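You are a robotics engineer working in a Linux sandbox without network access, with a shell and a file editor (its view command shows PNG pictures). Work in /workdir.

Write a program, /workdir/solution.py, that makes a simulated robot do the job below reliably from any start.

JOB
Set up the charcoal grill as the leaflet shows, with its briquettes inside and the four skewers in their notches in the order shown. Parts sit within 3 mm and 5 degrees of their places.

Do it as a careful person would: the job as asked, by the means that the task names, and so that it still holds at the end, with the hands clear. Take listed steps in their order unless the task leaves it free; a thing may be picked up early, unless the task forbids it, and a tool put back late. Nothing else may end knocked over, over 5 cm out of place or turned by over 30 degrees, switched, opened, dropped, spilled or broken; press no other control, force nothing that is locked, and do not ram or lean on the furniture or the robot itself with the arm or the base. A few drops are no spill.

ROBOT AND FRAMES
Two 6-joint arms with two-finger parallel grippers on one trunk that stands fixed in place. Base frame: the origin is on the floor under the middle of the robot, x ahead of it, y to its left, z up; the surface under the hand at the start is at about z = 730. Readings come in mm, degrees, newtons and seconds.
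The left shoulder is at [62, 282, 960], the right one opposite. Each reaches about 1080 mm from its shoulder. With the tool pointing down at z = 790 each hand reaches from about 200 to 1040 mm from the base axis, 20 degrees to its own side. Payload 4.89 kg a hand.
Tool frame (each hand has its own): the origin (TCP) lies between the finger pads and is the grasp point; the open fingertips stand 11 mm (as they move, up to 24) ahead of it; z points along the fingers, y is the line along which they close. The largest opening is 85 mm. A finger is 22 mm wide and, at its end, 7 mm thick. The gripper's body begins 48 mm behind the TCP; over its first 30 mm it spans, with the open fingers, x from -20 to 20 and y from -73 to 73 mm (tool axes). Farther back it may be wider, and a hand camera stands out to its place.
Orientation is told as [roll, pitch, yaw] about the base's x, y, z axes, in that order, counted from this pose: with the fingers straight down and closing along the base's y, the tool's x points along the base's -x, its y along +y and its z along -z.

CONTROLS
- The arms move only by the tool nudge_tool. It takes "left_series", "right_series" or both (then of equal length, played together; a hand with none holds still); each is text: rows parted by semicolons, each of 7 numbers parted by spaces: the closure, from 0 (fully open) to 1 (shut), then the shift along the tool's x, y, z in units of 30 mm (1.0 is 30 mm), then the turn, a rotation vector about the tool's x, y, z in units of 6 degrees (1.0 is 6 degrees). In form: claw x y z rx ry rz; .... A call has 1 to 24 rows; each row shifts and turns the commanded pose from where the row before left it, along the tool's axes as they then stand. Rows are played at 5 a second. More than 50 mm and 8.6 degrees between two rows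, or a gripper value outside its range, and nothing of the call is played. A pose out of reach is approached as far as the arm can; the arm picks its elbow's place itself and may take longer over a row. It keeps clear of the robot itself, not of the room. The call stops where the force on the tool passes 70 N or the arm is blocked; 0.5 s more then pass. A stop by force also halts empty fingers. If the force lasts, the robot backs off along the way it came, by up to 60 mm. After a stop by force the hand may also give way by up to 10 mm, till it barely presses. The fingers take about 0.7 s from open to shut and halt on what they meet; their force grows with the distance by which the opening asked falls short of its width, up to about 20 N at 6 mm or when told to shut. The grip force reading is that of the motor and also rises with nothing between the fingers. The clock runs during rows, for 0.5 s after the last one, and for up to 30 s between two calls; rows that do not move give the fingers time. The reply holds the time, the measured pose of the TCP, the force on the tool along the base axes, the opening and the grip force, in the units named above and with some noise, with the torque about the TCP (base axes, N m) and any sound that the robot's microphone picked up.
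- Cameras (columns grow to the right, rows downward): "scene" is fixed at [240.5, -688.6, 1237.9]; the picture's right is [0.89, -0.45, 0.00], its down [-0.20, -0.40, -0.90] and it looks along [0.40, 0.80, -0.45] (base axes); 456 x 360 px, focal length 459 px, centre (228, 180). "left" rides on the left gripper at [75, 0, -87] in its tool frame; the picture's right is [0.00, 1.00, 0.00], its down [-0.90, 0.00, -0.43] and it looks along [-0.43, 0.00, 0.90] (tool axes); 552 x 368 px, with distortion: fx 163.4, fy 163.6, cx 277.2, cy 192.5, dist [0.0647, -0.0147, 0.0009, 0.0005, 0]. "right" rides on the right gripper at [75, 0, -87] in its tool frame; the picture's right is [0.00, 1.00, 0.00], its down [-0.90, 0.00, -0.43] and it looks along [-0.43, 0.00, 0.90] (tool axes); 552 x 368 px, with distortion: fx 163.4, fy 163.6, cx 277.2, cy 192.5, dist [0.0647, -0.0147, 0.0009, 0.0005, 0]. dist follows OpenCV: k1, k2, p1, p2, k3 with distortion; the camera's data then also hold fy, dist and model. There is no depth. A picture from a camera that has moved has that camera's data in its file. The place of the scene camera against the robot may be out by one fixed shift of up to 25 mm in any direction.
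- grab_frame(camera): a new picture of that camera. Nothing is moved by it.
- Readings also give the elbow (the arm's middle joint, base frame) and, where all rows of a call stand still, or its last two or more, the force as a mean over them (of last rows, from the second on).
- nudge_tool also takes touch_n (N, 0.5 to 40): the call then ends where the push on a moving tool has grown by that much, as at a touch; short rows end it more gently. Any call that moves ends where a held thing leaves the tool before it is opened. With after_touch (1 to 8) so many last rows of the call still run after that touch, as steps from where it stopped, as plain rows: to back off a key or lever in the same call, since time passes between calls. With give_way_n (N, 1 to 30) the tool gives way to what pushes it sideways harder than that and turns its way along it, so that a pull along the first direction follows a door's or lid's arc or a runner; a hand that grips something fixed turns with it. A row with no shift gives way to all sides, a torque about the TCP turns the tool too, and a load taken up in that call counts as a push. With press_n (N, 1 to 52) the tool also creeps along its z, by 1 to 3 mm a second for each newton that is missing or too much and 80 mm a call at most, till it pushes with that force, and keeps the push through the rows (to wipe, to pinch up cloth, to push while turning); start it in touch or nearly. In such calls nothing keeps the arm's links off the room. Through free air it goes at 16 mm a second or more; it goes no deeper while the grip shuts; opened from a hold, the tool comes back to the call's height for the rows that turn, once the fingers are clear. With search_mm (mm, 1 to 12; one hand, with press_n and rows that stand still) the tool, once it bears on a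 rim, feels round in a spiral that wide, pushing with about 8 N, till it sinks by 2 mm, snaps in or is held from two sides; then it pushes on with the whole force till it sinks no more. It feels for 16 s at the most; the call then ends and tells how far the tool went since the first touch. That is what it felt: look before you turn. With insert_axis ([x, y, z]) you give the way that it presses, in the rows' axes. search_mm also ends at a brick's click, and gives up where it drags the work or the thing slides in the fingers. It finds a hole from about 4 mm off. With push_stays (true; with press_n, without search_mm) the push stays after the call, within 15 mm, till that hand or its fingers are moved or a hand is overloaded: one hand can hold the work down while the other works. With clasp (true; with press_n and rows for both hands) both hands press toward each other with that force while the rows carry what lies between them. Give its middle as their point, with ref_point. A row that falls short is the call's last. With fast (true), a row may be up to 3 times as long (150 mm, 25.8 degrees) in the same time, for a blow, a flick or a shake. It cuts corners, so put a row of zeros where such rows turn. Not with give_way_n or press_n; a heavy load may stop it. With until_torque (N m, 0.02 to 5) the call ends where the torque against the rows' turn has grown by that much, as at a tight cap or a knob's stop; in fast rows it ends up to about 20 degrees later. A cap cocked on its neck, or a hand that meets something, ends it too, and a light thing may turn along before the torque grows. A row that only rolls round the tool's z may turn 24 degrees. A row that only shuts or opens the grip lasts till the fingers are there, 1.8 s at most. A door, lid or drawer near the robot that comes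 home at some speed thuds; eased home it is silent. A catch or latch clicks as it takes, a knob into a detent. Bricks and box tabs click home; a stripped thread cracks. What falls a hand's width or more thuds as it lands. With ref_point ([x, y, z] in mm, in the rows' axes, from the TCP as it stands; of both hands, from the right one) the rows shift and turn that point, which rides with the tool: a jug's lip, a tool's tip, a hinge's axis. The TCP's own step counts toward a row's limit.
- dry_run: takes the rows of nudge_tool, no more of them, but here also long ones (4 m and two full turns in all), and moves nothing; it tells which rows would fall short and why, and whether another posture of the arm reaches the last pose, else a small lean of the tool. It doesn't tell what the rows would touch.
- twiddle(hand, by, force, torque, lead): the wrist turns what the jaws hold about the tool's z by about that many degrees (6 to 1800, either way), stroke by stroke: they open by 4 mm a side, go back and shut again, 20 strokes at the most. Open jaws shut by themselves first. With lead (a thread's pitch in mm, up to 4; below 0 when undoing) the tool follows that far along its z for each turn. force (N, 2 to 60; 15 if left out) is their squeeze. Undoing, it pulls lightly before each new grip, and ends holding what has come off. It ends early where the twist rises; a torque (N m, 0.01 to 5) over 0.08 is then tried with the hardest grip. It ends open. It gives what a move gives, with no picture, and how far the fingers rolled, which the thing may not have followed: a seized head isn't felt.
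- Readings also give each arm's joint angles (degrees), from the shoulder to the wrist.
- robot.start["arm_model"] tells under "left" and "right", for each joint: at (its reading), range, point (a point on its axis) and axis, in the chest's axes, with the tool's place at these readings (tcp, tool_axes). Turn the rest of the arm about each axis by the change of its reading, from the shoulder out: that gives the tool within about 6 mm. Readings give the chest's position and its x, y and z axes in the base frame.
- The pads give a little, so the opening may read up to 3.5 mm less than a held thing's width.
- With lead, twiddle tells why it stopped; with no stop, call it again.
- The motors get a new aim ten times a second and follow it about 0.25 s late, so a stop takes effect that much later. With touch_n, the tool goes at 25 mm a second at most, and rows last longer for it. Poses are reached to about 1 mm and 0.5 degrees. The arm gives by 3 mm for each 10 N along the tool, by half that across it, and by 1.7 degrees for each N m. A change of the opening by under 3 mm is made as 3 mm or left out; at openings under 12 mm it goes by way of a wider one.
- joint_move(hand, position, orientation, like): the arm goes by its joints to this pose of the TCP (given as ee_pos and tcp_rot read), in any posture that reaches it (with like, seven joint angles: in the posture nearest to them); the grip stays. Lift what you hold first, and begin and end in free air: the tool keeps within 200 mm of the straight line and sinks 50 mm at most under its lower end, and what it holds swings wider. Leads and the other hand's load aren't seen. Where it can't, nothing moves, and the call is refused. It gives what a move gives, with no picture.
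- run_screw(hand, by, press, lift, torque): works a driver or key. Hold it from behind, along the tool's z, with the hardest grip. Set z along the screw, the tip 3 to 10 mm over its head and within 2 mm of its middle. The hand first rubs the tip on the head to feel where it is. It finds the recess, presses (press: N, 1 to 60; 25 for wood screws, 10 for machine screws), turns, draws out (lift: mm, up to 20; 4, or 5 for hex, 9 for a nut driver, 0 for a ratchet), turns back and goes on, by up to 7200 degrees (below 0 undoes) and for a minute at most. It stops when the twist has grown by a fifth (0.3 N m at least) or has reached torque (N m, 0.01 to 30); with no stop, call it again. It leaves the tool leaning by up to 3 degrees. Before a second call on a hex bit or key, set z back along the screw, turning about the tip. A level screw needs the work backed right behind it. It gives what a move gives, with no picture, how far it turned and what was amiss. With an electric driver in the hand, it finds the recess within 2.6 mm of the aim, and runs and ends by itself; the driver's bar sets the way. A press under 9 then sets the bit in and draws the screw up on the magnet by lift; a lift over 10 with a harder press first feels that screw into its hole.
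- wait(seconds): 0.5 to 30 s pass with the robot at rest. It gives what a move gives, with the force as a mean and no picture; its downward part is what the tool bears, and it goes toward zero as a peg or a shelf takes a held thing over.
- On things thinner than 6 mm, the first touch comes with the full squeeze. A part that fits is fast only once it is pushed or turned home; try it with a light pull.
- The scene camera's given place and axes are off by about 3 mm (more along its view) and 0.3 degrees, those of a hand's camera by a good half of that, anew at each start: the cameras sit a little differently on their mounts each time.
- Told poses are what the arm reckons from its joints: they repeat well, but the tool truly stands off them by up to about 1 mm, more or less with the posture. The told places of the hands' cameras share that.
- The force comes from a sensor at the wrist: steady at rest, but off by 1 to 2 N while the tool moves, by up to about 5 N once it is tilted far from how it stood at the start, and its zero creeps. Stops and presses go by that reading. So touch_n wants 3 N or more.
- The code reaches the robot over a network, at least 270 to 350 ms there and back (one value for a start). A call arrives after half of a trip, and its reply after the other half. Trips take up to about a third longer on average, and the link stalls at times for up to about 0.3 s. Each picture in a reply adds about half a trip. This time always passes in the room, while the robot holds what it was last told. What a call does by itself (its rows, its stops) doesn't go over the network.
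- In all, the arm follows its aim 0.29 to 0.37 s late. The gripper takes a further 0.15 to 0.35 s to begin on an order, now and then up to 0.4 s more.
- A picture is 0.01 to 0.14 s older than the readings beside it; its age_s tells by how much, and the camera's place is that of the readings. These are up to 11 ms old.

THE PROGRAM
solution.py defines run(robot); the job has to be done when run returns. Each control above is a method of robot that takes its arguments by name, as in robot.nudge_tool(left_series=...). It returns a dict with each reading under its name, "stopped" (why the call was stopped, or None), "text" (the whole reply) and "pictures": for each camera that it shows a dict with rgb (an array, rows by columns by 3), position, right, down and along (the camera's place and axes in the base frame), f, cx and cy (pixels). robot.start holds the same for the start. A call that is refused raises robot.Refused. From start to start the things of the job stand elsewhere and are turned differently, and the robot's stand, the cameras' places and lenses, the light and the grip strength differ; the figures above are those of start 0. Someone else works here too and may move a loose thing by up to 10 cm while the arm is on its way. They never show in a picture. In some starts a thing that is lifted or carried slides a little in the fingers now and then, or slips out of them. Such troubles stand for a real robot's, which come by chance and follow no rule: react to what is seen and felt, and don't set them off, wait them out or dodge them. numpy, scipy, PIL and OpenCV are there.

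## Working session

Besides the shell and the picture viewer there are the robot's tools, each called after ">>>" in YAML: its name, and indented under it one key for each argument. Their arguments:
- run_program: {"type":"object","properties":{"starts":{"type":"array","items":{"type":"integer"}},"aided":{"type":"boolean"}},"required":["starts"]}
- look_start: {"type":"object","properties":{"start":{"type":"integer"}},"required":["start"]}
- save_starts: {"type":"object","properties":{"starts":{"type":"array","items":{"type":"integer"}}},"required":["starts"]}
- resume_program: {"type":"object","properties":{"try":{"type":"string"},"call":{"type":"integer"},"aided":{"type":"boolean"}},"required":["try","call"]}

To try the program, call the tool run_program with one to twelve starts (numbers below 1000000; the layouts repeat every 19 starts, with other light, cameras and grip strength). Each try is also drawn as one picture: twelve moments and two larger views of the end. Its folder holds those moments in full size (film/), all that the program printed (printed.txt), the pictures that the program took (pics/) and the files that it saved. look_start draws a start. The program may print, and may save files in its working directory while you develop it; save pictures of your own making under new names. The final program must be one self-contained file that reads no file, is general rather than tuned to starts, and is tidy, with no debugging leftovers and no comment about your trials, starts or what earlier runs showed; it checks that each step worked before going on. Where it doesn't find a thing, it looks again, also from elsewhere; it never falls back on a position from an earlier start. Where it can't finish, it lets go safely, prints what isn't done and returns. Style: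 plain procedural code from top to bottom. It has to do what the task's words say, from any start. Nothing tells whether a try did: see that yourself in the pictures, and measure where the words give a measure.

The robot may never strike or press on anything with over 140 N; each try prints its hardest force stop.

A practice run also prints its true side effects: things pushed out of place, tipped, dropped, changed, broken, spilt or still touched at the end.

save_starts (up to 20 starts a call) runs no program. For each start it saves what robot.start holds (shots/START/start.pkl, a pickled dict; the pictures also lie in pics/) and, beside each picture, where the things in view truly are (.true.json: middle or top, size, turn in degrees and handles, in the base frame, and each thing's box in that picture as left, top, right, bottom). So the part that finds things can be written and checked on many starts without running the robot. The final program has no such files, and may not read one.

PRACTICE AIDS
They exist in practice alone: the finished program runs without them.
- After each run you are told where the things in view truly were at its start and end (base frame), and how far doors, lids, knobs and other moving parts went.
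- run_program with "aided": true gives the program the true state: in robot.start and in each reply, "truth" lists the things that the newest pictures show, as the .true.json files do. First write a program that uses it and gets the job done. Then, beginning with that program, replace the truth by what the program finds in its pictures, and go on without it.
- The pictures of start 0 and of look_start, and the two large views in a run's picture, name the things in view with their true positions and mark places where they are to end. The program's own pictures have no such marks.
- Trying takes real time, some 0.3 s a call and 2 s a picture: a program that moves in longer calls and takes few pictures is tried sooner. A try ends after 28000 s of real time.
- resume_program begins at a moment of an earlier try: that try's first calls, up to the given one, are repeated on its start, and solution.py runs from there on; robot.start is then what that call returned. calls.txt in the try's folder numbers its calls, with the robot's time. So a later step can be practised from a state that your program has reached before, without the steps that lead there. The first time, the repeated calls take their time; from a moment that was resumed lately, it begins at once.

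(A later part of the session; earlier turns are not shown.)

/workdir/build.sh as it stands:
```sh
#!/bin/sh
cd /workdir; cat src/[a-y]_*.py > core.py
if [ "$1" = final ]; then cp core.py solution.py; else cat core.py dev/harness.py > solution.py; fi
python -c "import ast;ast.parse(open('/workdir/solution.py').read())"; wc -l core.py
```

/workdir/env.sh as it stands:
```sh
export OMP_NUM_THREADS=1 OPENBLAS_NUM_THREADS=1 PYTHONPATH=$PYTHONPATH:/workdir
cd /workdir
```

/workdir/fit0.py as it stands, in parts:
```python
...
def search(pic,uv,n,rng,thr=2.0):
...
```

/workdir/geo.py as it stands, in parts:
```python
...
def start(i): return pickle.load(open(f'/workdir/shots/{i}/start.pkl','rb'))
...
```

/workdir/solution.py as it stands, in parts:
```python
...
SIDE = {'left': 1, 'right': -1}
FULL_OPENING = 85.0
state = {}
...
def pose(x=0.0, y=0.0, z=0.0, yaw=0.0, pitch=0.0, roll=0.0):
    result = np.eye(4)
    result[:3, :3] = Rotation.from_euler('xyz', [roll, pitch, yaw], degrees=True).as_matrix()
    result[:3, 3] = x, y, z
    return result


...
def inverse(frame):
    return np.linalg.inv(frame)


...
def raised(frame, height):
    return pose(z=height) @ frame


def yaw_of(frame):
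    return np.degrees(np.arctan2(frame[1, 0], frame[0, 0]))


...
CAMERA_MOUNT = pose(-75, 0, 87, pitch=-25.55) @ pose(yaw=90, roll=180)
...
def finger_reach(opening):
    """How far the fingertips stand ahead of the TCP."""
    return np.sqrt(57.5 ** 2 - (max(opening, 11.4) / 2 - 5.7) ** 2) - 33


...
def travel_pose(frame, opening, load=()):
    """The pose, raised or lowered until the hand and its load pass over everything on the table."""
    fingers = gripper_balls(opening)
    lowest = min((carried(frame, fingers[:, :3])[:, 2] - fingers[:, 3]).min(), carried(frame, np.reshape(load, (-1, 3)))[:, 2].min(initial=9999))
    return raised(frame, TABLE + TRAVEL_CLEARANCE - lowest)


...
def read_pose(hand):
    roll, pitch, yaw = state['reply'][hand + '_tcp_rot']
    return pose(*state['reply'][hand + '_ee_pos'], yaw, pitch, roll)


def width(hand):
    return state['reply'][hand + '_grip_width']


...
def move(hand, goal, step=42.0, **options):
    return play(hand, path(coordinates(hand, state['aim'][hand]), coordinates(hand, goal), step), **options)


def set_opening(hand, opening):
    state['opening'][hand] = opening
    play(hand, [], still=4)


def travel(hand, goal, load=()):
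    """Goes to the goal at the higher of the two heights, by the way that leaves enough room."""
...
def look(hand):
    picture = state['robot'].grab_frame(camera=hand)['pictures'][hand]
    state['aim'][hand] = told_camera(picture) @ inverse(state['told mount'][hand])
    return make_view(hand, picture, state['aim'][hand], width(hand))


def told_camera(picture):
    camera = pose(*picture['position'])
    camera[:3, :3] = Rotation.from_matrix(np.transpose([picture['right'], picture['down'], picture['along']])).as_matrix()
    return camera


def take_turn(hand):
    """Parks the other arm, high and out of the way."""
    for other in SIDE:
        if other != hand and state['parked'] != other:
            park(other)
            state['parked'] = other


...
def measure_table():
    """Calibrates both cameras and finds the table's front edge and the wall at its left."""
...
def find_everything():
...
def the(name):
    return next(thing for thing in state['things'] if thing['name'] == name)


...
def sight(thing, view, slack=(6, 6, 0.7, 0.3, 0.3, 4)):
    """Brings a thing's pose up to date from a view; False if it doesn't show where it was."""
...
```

View /workdir/start0/pics/000_scene.png

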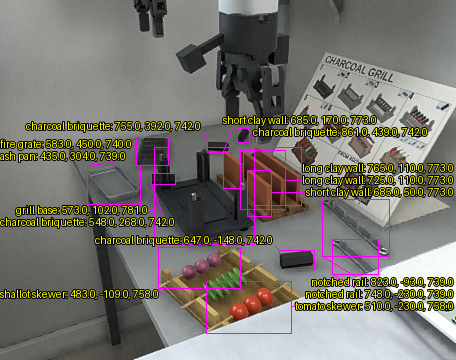

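```bash
cd /workdir && . ./env.sh && for r in runs/016*; do echo $r; cat $r/exp.txt; echo; done; cat > dev/exp_skewer3.py <<'E'

def _exp(robot):
    state.update(robot=robot, reply=robot.start, things=[], white={}, parked=None, held=None,
                 opening={hand: FULL_OPENING for hand in SIDE}, mount={hand: CAMERA_MOUNT for hand in SIDE})
    state['aim'] = {hand: read_pose(hand) for hand in SIDE}
    state['told mount'] = {hand: inverse(read_pose(hand)) @ told_camera(robot.start['pictures'][hand]) for hand in SIDE}
    measure_table(); find_everything()
    h='right'; take_turn(h); out=[]
    def go(o):
        set_opening(h,o); return (width(h), round(state['reply'][h+'_grasp_force']))
    for name,low,op,asks in (('pepper',-7,44,(27,0)),('pepper',-15,44,(27,0)),('pepper',-7,44,(0,))):
        t=the(name)
        if abs(yaw_of(t['pose']))>90: t['pose']=t['pose']@pose(yaw=180)
        take=pose(0,0,low+finger_reach(20),0)
        state['opening'][h]=op; travel(h,travel_pose(t['pose']@take,op)); r=[sight(t,look(h))]
        move(h,raised(t['pose']@take,45),25); r.append(sight(t,look(h))); g=t['pose']@take
        move(h,raised(g,45)); r.append(bool(move(h,g,5,touch_n=6)))
        for o in asks:
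            r.append((o,go(o),go(o),state['reply'][h+'_force']))
        move(h,raised(g,25),8,still=0); move(h,raised(g,100),25); r.append(width(h)); move(h,raised(g,100)@pose(60,0,0,40)); move(h,raised(g,100)); v=look(h); own=[dict(v,camera=v['mount'])]
        r.append(('held',width(h),round(state['reply'][h+'_grasp_force'])))
        move(h,raised(g,20),20); move(h,g,5,touch_n=6)
        go(op); move(h,raised(g,100),15); out.append((name,r))
    look(h)
    open('exp.txt','w').write('\n'.join(map(str,out)))
_core_run=_exp
E
./build.sh; cat dev/exp_skewer3.py >> solution.py
```

```text
runs/016_start206
[('shallot', [np.True_, np.True_, False, (17.5, (21.6, 21), [0.2, 0.5, 1.4]), ('held', 21.6, 21, [1.7, -0.1, -2.0, -0.0, -0.2, -0.0], 0.82)]), ('garlic', [np.True_, np.True_, False, (15, (15.1, 1), [0.1, 0.7, 1.5]), (13, (13.7, 8), [0.3, 0.1, 1.1]), ('held', 13.7, 2, [1.1, 0.1, -0.2, -0.0, -0.6, -0.3], 0.8)]), ('pepper', [np.True_, np.True_, True, (76, (76.4, 0), [-0.2, 0.2, 0.8]), (74, (74.3, 0), [-0.3, 0.2, 0.8]), (72, (72.9, 2), [-0.1, 0.1, 1.3]), (70, (77.7, 3), [0.1, -0.5, 0.9]), ('held', 70.3, 0, [0.4, 2.4, 0.4, 0.0, 0.3, 2.8], 0.27)]), ('pepper', [np.True_, np.True_, False, (26, (25.6, 0), [0.1, -0.4, 0.7]), (10, (12.0, 7), [0.4, -0.3, 0.6]), ('held', 12.0, 6, [-1.6, 0.1, 2.1, 0.0, 2.2, 0.4], 0.67)])]
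runs/016_start208
[('shallot', [np.True_, np.True_, False, (17.5, (22.1, 10), [-0.1, 0.1, 0.0]), ('held', 22.1, 10, [1.1, -0.1, -2.9, 0.0, -1.0, 0.3], 0.8)]), ('garlic', [np.True_, np.True_, False, (15, (16.9, 3), [0.2, 0.2, 0.5]), (13, (15.6, 4), [0.0, 0.2, 0.9]), (11, (15.1, 10), [-0.1, 0.0, 0.6]), ('held', 15.1, 10, [0.0, 0.5, -0.3, 0.0, -0.2, 0.0], 0.73)]), ('pepper', [np.True_, np.True_, True, (76, (75.9, 0), [-0.4, 0.1, 0.0]), (74, (74.1, 0), [-0.4, -0.1, 0.2]), (72, (72.8, 1), [-0.2, -0.1, 0.4]), (70, (72.0, 4), [-0.7, -0.1, 1.6]), ('held', 72.0, 4, [0.1, -0.5, -2.7, 0.0, 0.7, 0.1], 0.67)]), ('pepper', [np.True_, np.True_, False, (26, (32.5, 15), [-0.7, -0.3, 2.7]), ('held', 32.5, 15, [-0.3, -0.2, 0.9, 0.0, -1.2, 0.5], 0.59)])]
runs/016_start210
[('shallot', [np.True_, np.True_, False, (17.5, (21.7, 18), [-0.4, 0.3, 0.0]), ('held', 21.7, 17, [0.2, 0.0, -0.6, -0.0, -0.1, 0.1], 0.79)]), ('garlic', [np.True_, np.True_, False, (15, (14.9, 3), [0.1, 0.5, -0.1]), (13, (14.3, 4), [0.2, 0.5, 0.1]), (11, (14.3, 13), [-0.5, 0.6, 2.6]), ('held', 13.9, 12, [-0.7, 0.2, 0.7, -0.0, -1.9, 0.2], 0.75)]), ('pepper', [np.True_, np.True_, False, (76, (76.0, 0), [-0.2, 0.2, -0.1]), (74, (74.1, 0), [0.1, 0.4, -0.3]), (72, (72.5, 1), [-0.3, 0.3, 0.1]), (70, (73.2, 0), [-0.2, 0.1, -0.8]), ('held', 71.6, 4, [-0.1, 0.9, -1.5, 0.0, 0.1, 0.3], 0.67)]), ('pepper', [np.True_, np.True_, False, (26, (26.4, 0), [-0.3, 0.7, 0.2]), (10, (10.5, 36), [-0.3, 0.2, 0.0]), ('held', 9.9, 0, [-0.6, 2.0, 0.5, -0.0, -2.6, 0.3], 0.45)])]
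1122 core.py
```

>>> run_program:
  starts: [210,202,206]
  aided: true

```text
start 210: the program ran to its end; ended at 196 s after 87 calls; force stops 0; side effects: none; picture: runs/017_start210/film.png
truly, at the start (base frame, mm): grill base middle [524.0, 126.0, 781.0], turned -94.0 degrees; ash pan middle [388.0, 311.0, 739.0], turned -88.0 degrees; fire grate middle [524.0, 391.0, 740.0], turned -116.0 degrees; charcoal briquette middle [679.0, 447.0, 742.0], turned -2.0 degrees; charcoal briquette middle [842.0, 513.0, 742.0], turned 119.0 degrees; charcoal briquette middle [689.0, 334.0, 742.0], turned 142.0 degrees; charcoal briquette middle [721.0, 261.0, 742.0], turned 90.0 degrees; charcoal briquette middle [783.0, 151.0, 742.0], turned 114.0 degrees; long clay wall middle [675.0, 110.0, 773.0], turned -90.0 degrees; short clay wall middle [635.0, 170.0, 773.0], turned -90.0 degrees; long clay wall middle [715.0, 110.0, 773.0], turned -90.0 degrees; short clay wall middle [635.0, 50.0, 773.0], turned -90.0 degrees; notched rail middle [634.0, -149.0, 739.0], turned -91.0 degrees; notched rail middle [689.0, -178.0, 739.0], turned -82.0 degrees; tomato skewer middle [495.0, -229.0, 758.0], turned -75.0 degrees; shallot skewer middle [463.0, -109.0, 758.0], turned -75.0 degrees
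truly, at the end (base frame, mm): grill base middle [524.0, 126.0, 781.0], turned -94.0 degrees; ash pan middle [388.0, 311.0, 739.0], turned -88.0 degrees; fire grate middle [524.0, 391.0, 740.0], turned -116.0 degrees; charcoal briquette middle [679.0, 447.0, 742.0], turned -2.0 degrees; charcoal briquette middle [842.0, 513.0, 742.0], turned 119.0 degrees; charcoal briquette middle [689.0, 334.0, 742.0], turned 142.0 degrees; charcoal briquette middle [721.0, 261.0, 742.0], turned 90.0 degrees; charcoal briquette middle [783.0, 151.0, 742.0], turned 114.0 degrees; long clay wall middle [675.0, 110.0, 773.0], turned -90.0 degrees; short clay wall middle [635.0, 170.0, 773.0], turned -90.0 degrees; long clay wall middle [715.0, 110.0, 773.0], turned -90.0 degrees; short clay wall middle [635.0, 50.0, 773.0], turned -90.0 degrees; notched rail middle [634.0, -149.0, 739.0], turned -91.0 degrees; notched rail middle [689.0, -178.0, 739.0], turned -82.0 degrees; tomato skewer middle [495.0, -229.0, 758.0], turned -75.0 degrees; shallot skewer middle [463.0, -109.0, 758.0], turned -75.0 degrees

start 202: the program ran to its end; ended at 210 s after 87 calls; force stops 0; side effects: gr chillis broken; picture: runs/017_start202/film.png
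truly, at the start (base frame, mm): grill base middle [528.0, 200.0, 781.0], turned -93.0 degrees; ash pan middle [411.0, 433.0, 739.0], turned -78.0 degrees; fire grate middle [654.0, 440.0, 740.0], turned 1.0 degrees; charcoal briquette middle [419.0, 281.0, 742.0], turned 7.0 degrees; charcoal briquette middle [737.0, 544.0, 742.0], turned -78.0 degrees; charcoal briquette middle [496.0, 571.0, 742.0], turned 160.0 degrees; charcoal briquette middle [766.0, 592.0, 742.0], turned 89.0 degrees; charcoal briquette middle [594.0, 555.0, 742.0], turned -65.0 degrees; long clay wall middle [675.0, 210.0, 773.0], turned -90.0 degrees; short clay wall middle [635.0, 270.0, 773.0], turned -90.0 degrees; long clay wall middle [715.0, 210.0, 773.0], turned -90.0 degrees; short clay wall middle [635.0, 150.0, 773.0], turned -90.0 degrees; notched rail middle [803.0, 61.0, 739.0], turned 88.0 degrees; notched rail middle [723.0, -36.0, 739.0], turned -85.0 degrees; tomato skewer middle [589.0, -130.0, 758.0], turned -93.0 degrees; shallot skewer middle [596.0, -6.0, 758.0], turned -93.0 degrees
truly, at the end (base frame, mm): grill base middle [528.0, 200.0, 781.0], turned -93.0 degrees; ash pan middle [411.0, 433.0, 739.0], turned -78.0 degrees; fire grate middle [654.0, 440.0, 740.0], turned 1.0 degrees; charcoal briquette middle [419.0, 281.0, 742.0], turned 7.0 degrees; charcoal briquette middle [737.0, 544.0, 742.0], turned -78.0 degrees; charcoal briquette middle [496.0, 571.0, 742.0], turned 160.0 degrees; charcoal briquette middle [766.0, 592.0, 742.0], turned 89.0 degrees; charcoal briquette middle [594.0, 555.0, 742.0], turned -65.0 degrees; long clay wall middle [675.0, 210.0, 773.0], turned -90.0 degrees; short clay wall middle [635.0, 270.0, 773.0], turned -90.0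 degrees; long clay wall middle [715.0, 210.0, 773.0], turned -90.0 degrees; short clay wall middle [635.0, 150.0, 773.0], turned -90.0 degrees; notched rail middle [803.0, 61.0, 739.0], turned 88.0 degrees; notched rail middle [723.0, -36.0, 739.0], turned -85.0 degrees; tomato skewer middle [589.0, -130.0, 758.0], turned -93.0 degrees; shallot skewer middle [596.0, -6.0, 758.0], turned -93.0 degrees

start 206: the program ran to its end; ended at 206 s after 87 calls; force stops 0; side effects: none; picture: runs/017_start206/film.png
truly, at the start (base frame, mm): grill base middle [669.0, 100.0, 781.0], turned -89.0 degrees; ash pan middle [610.0, 321.0, 739.0], turned 103.0 degrees; fire grate middle [741.0, 364.0, 740.0], turned -88.0 degrees; charcoal briquette middle [827.0, 403.0, 742.0], turned -47.0 degrees; charcoal briquette middle [897.0, 318.0, 742.0], turned -173.0 degrees; charcoal briquette middle [624.0, 495.0, 742.0], turned 134.0 degrees; charcoal briquette middle [930.0, 504.0, 742.0], turned 91.0 degrees; charcoal briquette middle [829.0, 480.0, 742.0], turned -78.0 degrees; long clay wall middle [831.0, 95.0, 773.0], turned -94.0 degrees; short clay wall middle [795.0, 158.0, 773.0], turned -94.0 degrees; long clay wall middle [871.0, 92.0, 773.0], turned -94.0 degrees; short clay wall middle [787.0, 38.0, 773.0], turned -94.0 degrees; notched rail middle [777.0, -193.0, 739.0], turned -89.0 degrees; notched rail middle [958.0, -159.0, 739.0], turned -74.0 degrees; tomato skewer middle [641.0, -227.0, 758.0], turned -73.0 degrees; shallot skewer middle [604.0, -108.0, 758.0], turned -73.0 degrees
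truly, at the end (base frame, mm): grill base middle [669.0, 100.0, 781.0], turned -89.0 degrees; ash pan middle [610.0, 321.0, 739.0], turned 103.0 degrees; fire grate middle [741.0, 364.0, 740.0], turned -88.0 degrees; charcoal briquette middle [827.0, 403.0, 742.0], turned -47.0 degrees; charcoal briquette middle [897.0, 318.0, 742.0], turned -173.0 degrees; charcoal briquette middle [624.0, 495.0, 742.0], turned 134.0 degrees; charcoal briquette middle [930.0, 504.0, 742.0], turned 91.0 degrees; charcoal briquette middle [829.0, 480.0, 742.0], turned -78.0 degrees; long clay wall middle [831.0, 95.0, 773.0], turned -94.0 degrees; short clay wall middle [795.0, 158.0, 773.0], turned -94.0 degrees; long clay wall middle [871.0, 92.0, 773.0], turned -94.0 degrees; short clay wall middle [787.0, 38.0, 773.0], turned -94.0 degrees; notched rail middle [777.0, -193.0, 739.0], turned -89.0 degrees; notched rail middle [958.0, -159.0, 739.0], turned -74.0 degrees; tomato skewer middle [641.0, -227.0, 758.0], turned -73.0 degrees; shallot skewer middle [604.0, -108.0, 758.0], turned -73.0 degrees
```

```bash
cd /workdir && for r in runs/017*; do echo $r; cat $r/exp.txt | sed 's/np.True_/T/g'; echo; done
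```

```text
runs/017_start202
('pepper', [T, T, False, (27, (26.8, 0), (26.8, 0), [0.7, -0.9, 1.5]), (0, (9.2, 42), (9.2, 43), [0.5, -0.4, 1.7]), 9.2, ('held', 9.2, 43)])
('pepper', [T, T, False, (27, (32.3, 19), (32.3, 19), [0.3, -0.4, 1.4]), (0, (29.3, 37), (29.3, 37), [-0.4, -0.3, 4.1]), 29.3, ('held', 29.3, 37)])
('pepper', [T, T, False, (0, (9.2, 43), (9.2, 43), [0.4, 0.8, 3.3]), 9.2, ('held', 9.2, 43)])
runs/017_start206
('pepper', [T, T, False, (27, (27.5, 0), (27.5, 0), [0.2, 0.1, 0.7]), (0, (9.2, 40), (9.2, 40), [0.0, 0.2, 0.5]), 9.2, ('held', 9.2, 40)])
('pepper', [T, T, False, (27, (26.9, 0), (26.9, 0), [-0.1, -0.3, 0.7]), (0, (9.2, 40), (9.2, 40), [0.0, -0.5, 0.5]), 9.2, ('held', 9.2, 40)])
('pepper', [T, T, False, (0, (9.7, 39), (9.7, 40), [0.1, 0.0, 1.3]), 9.7, ('held', 9.2, 40)])
runs/017_start210
('pepper', [T, T, False, (27, (27.3, 0), (27.3, 0), [-0.5, 0.6, -0.4]), (0, (9.6, 45), (9.3, 44), [0.1, 0.1, 0.4]), 9.3, ('held', 9.3, 45)])
('pepper', [T, T, False, (27, (26.7, 0), (26.7, 0), [0.1, -0.2, -0.3]), (0, (9.3, 45), (9.3, 45), [0.4, 0.1, 0.4]), 9.3, ('held', 8.7, 45)])
('pepper', [T, np.False_, False, (0, (9.3, 45), (9.3, 45), [-0.1, -0.1, 0.2]), 9.3, ('held', 9.3, 44)])
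```

```bash
cd /workdir && . ./env.sh && cat > dev/post.py <<'E'
import sys,re,glob,numpy as np,collections
np.set_printoptions(precision=1,suppress=True,linewidth=200)
D=collections.defaultdict(list)
for f in sorted(glob.glob('runs/%s*/log.txt'%sys.argv[1])):
    L=open(f).read().split('\n')
    for i,l in enumerate(L):
        if 'insert -> in' in l:
            for m in L[i:i+6]:
                g=re.search(r'judge (.*?) d \[(.*?)\] (\S+) (\S+)(.*)',m)
                if g: D[g[1]].append((f[14:17],np.array(g[2].split(),float),float(g[3]),float(g[4]),g[5])); break
for k,v in D.items():
    A=np.array([x[1] for x in v]); print(k,len(v),'mean',A.mean(0),'sd',A.std(0),'max',np.abs(A).max(0),'edges min %.2f med %.2f col min %.2f'%(min(x[2] for x in v),np.median([x[2] for x in v]),min(x[3] for x in v)))
    for x in v:
        if np.abs(x[1][:3]).max()>2.2 or np.abs(x[1][3:]).max()>2.5 or x[2]<0.45: print('     ',*x)
E
python dev/post.py 009 | cut -c1-190
```

```text
pan 11 mean [-0.1  0.2  0.7  0.8  0.  -0.2] sd [0.6 0.3 0.8 1.9 0.5 0.2] max [1.2 0.6 1.9 3.2 1.1 0.5] edges min 0.69 med 0.82 col min 0.97
      208 [-0.4  0.1  0.6  3.   0.  -0.4] 0.81 1.0  ERR [0.1 0.7 -0.4] -0.6 tilt 0/3.0
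      211 [-0.2 -0.5  0.  -3.2  0.3 -0.3] 0.85 1.0  ERR [-0.3 -1. -1.1] -0.6 tilt 0/3.2
grate 11 mean [-0.1  0.1  1.   0.1  0.4  0.1] sd [0.5 0.4 0.7 0.3 0.5 0.2] max [0.9 1.  2.7 0.5 1.7 0.4] edges min 0.77 med 0.87 col min 0.77
      203 [-0.4  1.   2.7 -0.1  1.7  0.4] 0.89 0.83  ERR [0.5 -1.2 -1. ] -0.3 tilt 2/1.7
briquette 51 mean [-0.1 -0.2  1.  -0.1 -0.3 -0. ] sd [1.4 0.4 1.1 0.2 1.1 0.9] max [4.2 1.1 3.  0.5 3.2 2.6] edges min 0.55 med 0.84 col min 0.63
      201 [ 0.7 -0.5  2.9 -0.  -0.1 -0.1] 0.83 0.96  ERR [-0.8 -0.5 1.8] 0.3 tilt 0/0.1
      202 [ 0.3 -0.1  2.5 -0.1 -1.   0.1] 0.77 0.95  ERR [-0.5 0. 1.5] 0.5 tilt 0/1.0
      202 [ 1.2 -0.2  1.6 -0.5 -0.8  2.6] 0.69 0.95  ERR [0.6 -0.6 -0. ] 2.9 tilt 0/0.9
      204 [-0.3 -0.1  2.9 -0.1 -3.2  0.4] 0.86 0.76  ERR [-1.7 -0.4 1.3] 0.9 tilt 0/3.2
      205 [-0.2 -0.  -1.8 -0.   2.6  0. ] 0.86 0.92  ERR [-0.1 -0.7 -2.5] 0.4 tilt 0/2.6
      206 [-1.9  0.5  3.   0.5 -2.6 -0.2] 0.79 0.79  ERR [-1.7 -1.4 1.8] -0.2 tilt 0/2.7
      206 [-4.2 -0.5  0.5 -0.1 -0.2 -0. ] 0.55 0.89  ERR [-3.4 -1. -0.2] 0.0 tilt 0/0.3
      206 [-0.2  0.1  2.5  0.2 -0.8  0.4] 0.87 0.72  ERR [-0.1 -1. 1.7] 0.3 tilt 0/0.8
      209 [-3.4 -0.8 -0.7 -0.3 -0.4 -0.3] 0.91 0.87  ERR [-2.6 -0.2 -1.9] -0.2 tilt 0/0.5
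      210 [1.9 0.2 2.5 0.3 2.3 0. ] 0.9 0.94  ERR [2.6 -0.4 1.6] 0.2 tilt 0/2.3
      210 [-2.8 -0.1  1.6  0.  -2.   1.8] 0.84 0.63  ERR [-0.9 0.2 0.1] 2.0 tilt 0/2.0
      211 [ 0.   0.4  2.3  0.4  0.4 -0.8] 0.9 0.96  ERR [-1.4 -0.6 1.4] -1.0 tilt 0/0.6
short wall 19 mean [-0.5 -0.1 -0.3  0.   0.3 -0.1] sd [0.7 0.2 0.6 0.1 0.7 0.3] max [1.9 0.6 1.5 0.2 1.4 0.5] edges min 0.98 med 1.00 col min 0.91
long wall 18 mean [-0.1 -0.  -0.5  0.   0.3 -0. ] sd [0.6 0.2 0.7 0.1 0.6 0.1] max [1.1 0.4 1.8 0.2 1.3 0.3] edges min 0.99 med 1.00 col min 0.85
rail 17 mean [ 0.1  0.1  0.6  0.3  0.1 -0.1] sd [0.5 0.3 0.7 0.6 0.3 0.2] max [0.8 0.6 2.4 1.4 0.5 0.5] edges min 0.74 med 0.83 col min 0.96
      204 [-0.4  0.6  2.4  1.4  0.  -0.1] 0.76 0.99  ERR [0.4 -0.3 1.4] 0.4 tilt 0/1.4
tomato 8 mean [-0.2  0.1  1.7  0.   0.4 -0.1] sd [0.5 0.5 0.6 0.2 0.8 0.2] max [1.  0.7 2.7 0.4 1.3 0.4] edges min 0.79 med 0.84 col min 0.62
      205 [-0.8  0.5  2.7 -0.1  0.8 -0. ] 0.79 0.62  ERR [-1.1 -0. 1.5] -0.5 tilt 23/0.8
      207 [ 0.3 -0.1  2.4 -0.1  1.  -0.3] 0.86 0.69  ERR [0.5 -0.4 1. ] 0.3 tilt 23/1.0
shallot 8 mean [ 0.3  0.3 -0.5 -0.   0.1 -0.1] sd [0.6 0.7 0.8 0.3 0.4 0.5] max [1.4 1.1 1.7 0.5 0.7 0.9] edges min 0.66 med 0.77 col min 0.66
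garlic 8 mean [ 0.1 -0.3  0.4 -0.1  0.1 -0.1] sd [0.4 0.5 0.5 0.1 0.6 0.2] max [0.7 1.5 1.2 0.2 1.3 0.5] edges min 0.67 med 0.80 col min 0.64
pepper 7 mean [ 0.1  0.1  0.1  0.6  0.2 -0.1] sd [0.4 0.5 0.5 0.3 0.4 0.2] max [0.8 0.8 1.2 1.  0.9 0.6] edges min 0.55 med 0.64 col min 0.68
```

```bash
cd /workdir && . ./env.sh && cat > dev/letgo.py <<'E'
import sys,re,glob,numpy as np,collections
np.set_printoptions(precision=1,suppress=True,linewidth=200)
D=collections.defaultdict(list); Z={'pan':20,'grate':31.8,'briquette':42.2,'short wall':20,'long wall':20,'rail':90.3}
for f in sorted(glob.glob('runs/%s*/log.txt'%sys.argv[1])):
    L=open(f).read().split('\n')
    for i,l in enumerate(L):
        if '==== install' in l: name=l.split('install ')[1]
        g=re.search(r'let go at \[(.*?)\]',l)
        if g and any('insert -> in' in m for m in L[i:i+4]): D[name].append(float(g[1].split()[2])-Z.get(name,98.3))
for k,v in D.items(): print(k,np.sort(v))
E
python dev/letgo.py 009; grep -n "install pan" -A200 runs/009_start203/log.txt | grep -v "fit pan" | sed -n 1,32p | cut -c1-170
```

```text
pan [-0.1 -0.1  0.1  0.1  0.3  0.3  0.3  0.4  0.9  0.9  1. ]
grate [-0.2  0.1  0.3  0.3  0.3  0.3  0.5  0.8  0.8  0.9  2.3]
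briquette [-0.2 -0.1 -0.1  0.   0.   0.   0.1  0.3  0.3  0.4  0.5  0.5  0.6  0.6  0.6  0.6  0.6  0.9  0.9  0.9  0.9  1.   1.   1.   1.   1.   1.1  1.3  1.3  1.3  1.4  1.4  1.4  1.5  1.5  1.5  1.5  1.6  1.6
  1.7  1.7  1.8  1.8  1.8  1.8  1.9  1.9  1.9  2.1  2.1  2.4]
short wall [-0.7 -0.6 -0.4 -0.2 -0.2 -0.1  0.   0.   0.   0.1  0.1  0.1  0.3  0.4  0.5  0.6  0.6  1.   1.1]
long wall [-0.8 -0.7 -0.6 -0.6 -0.5 -0.4 -0.3  0.   0.   0.3  0.5  0.6  0.6  0.7  0.9  1.4  1.4  1.8]
rail [-0.6 -0.5  0.1  0.1  0.2  0.3  0.3  0.4  0.5  0.6  0.6  0.6  1.   1.1  1.2  1.4  1.7]
tomato [-2.  -0.7 -0.4 -0.4 -0.1  0.5  0.7  0.7]
shallot [-3.2 -0.5 -0.5 -0.5 -0.1  0.2  0.3  1. ]
garlic [-0.1 -0.1 -0.1 -0.1  0.   0.2  0.8  1.5]
pepper [-0.3  0.   0.2  0.5  0.8  0.9  1. ]
33:[30 54s] ==== install pan
34-[30 54s] plan pan [539.8 297.8 729.1 -0. -0. 3. ] left [-1.5 0. 23. 0. -8. 0. ] to [0. 0. 180.] 4.4
35-[32 87s]  look left [537.7 297.5 870.3 -0.3 -8. 2.8] vs aim [-0.6 -0.1 0. -0.3 0. -0.2]
36-[32 87s]   judge pan d [0.9 0.5 -1.1 0. 0. -0.1] 0.81 1.00 ERR [-0.4 -0.7 -1.2] -0.1 tilt 0/0.0
37-[34 90s]  look left [539.6 298.7 779.7 0.2 -8. 2.8] vs aim [0.5 0.5 0.3 0.2 -0. -0.2]
38-[34 90s]   judge pan d [-0.3 0.3 -1. 0. -0. 0. ] 0.63 0.99 ERR [-0.8 -0.4 -1.1] -0.1 tilt 0/0.0
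39-[39 102s]  pick_up -> True
40-[40 102s]  look left [538.6 298.1 881.2 -0. -8.4 3.2] vs aim [-0.2 -0.4 0.1 -0. -0.4 0.3]
46-[40 102s]   HELD pan True d [0.1 -0.2 -0. -0.1 0.3 -0.2] w 76.0 nominal ERR [-0.8 0.2 -0.9] 0.2 tilt 0/0.4
47-[42 108s]  look left [612.4 122.5 881.4 -0.2 -8.5 -90.5] vs aim [0.4 -0.1 0. -0.2 -0.3 0.1]
53-[42 108s]   HELD pan True d [0.5 -0.3 -0.6 -0.1 -0.4 -0.1] w 76.0 nominal ERR [1. -0.7 -0.7] 0.5 tilt 0/0.5
54-[42 108s]     fit base d [-0.8 0.2 -0.9 0. 0.1 0.1] 0.78 ERR [-1.5 1. -0.3] 0.3 tilt 0/0.1
55-[45 116s]  look left [612.9 122.4 783.1 0.2 -7.5 -90.5] vs aim [-0. 0.6 0.8 0.1 0.2 0.1]
61-[45 116s]   HELD pan True d [1. -0.3 -0.4 -0.1 -0.1 -0. ] w 76.0 nominal ERR [0.9 -0.1 -0.9] 0.5 tilt 1/0.6
62-[45 116s]     fit base d [0.5 -0.6 0.1 -0.3 -0.1 -0. ] 0.58 ERR [-1.2 0.6 0.7] 0.3 tilt 0/0.3
63-[47 118s]    call left {'touch_n': 5} [612.2, 123.7, 774.5] F [-0.6, -0.3, 0.3] w 76.0 TOUCH 11 
64-[47 121s]  let go at [0.6 0.7 20.9 -0.3 0.3 179.7] F [-0.6, -0.3, 0.3]
65-[50 128s]  insert -> in
66-[51 128s]  look left [611.8 124.3 870.5 0.4 -7.7 -91.1] vs aim [-0.6 -0.4 0.3 0.4 -0.3 -0.1]
67-[51 128s]     fit base d [-0.3 0.9 -1.2 0.1 -0. -0. ] 0.82 ERR [-1.4 1.2 -0.6] 0.3 tilt 0/0.1
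68-[51 128s]   judge pan d [-0.6 0.3 1.8 2.3 1.1 -0.5] 0.91 0.99 ERR [1.9 -1.3 -1.4] -0.2 tilt 2/2.5
69-[51 128s] ==== install grate
70-[51 128s] plan grate [658.1 462.2 729.2 0.1 -0. -5.2] left [-0. -5.3 37.5 0. -16. 90. ] to [0. 0. 180.] 7.7
71-[54 138s]  look left [656.9 456.8 879.6 0.2 -15.8 84.6] vs aim [-0.4 0.7 -1.1 0.1 0.2 -0.3]
72-[54 138s]   judge grate d [-0.5 0.4 -0.9 -0. 0. 0.1] 0.91 0.89 ERR [-1.4 -0.4 -1. ] -0.1 tilt 0/0.0
73-[56 141s]  look left [656.9 457.5 789.7 0.2 -15.8 85.1] vs aim [0.1 0.2 0. 0.2 0.1 0.1]
74-[56 141s]   judge grate d [-0. 0.1 -1. 0.1 0.1 -0. ] 0.93 0.83 ERR [-1.4 -0.4 -1. ] -0.1 tilt 0/0.1
75-[61 152s]  pick_up -> True
76-[62 152s]  look left [656.9 456.9 895.7 0. -16.3 85.1] vs aim [-0.4 0.2 0.2 0. -0.2 0.2]
77-[62 152s]     fit grate d [-0.1 0.2 0.2 -0.4 0.2 -0.1] 0.90 ERR [-1.6 -0.5 -0.6] 0.1 tilt 0/0.2
78-[62 152s]     fit grate d [-0. 0.2 0.2 -0.6 0.2 -0. ] 0.91 ERR [-1.6 -0.5 -0.6] 0.1 tilt 0/0.4
79-[62 152s]     fit grate d [-0.2 2.9 4.8 0.5 0.2 -0. ] 0.70 ERR [-1.7 2. -3.1] 0.1 tilt 0/0.8
```

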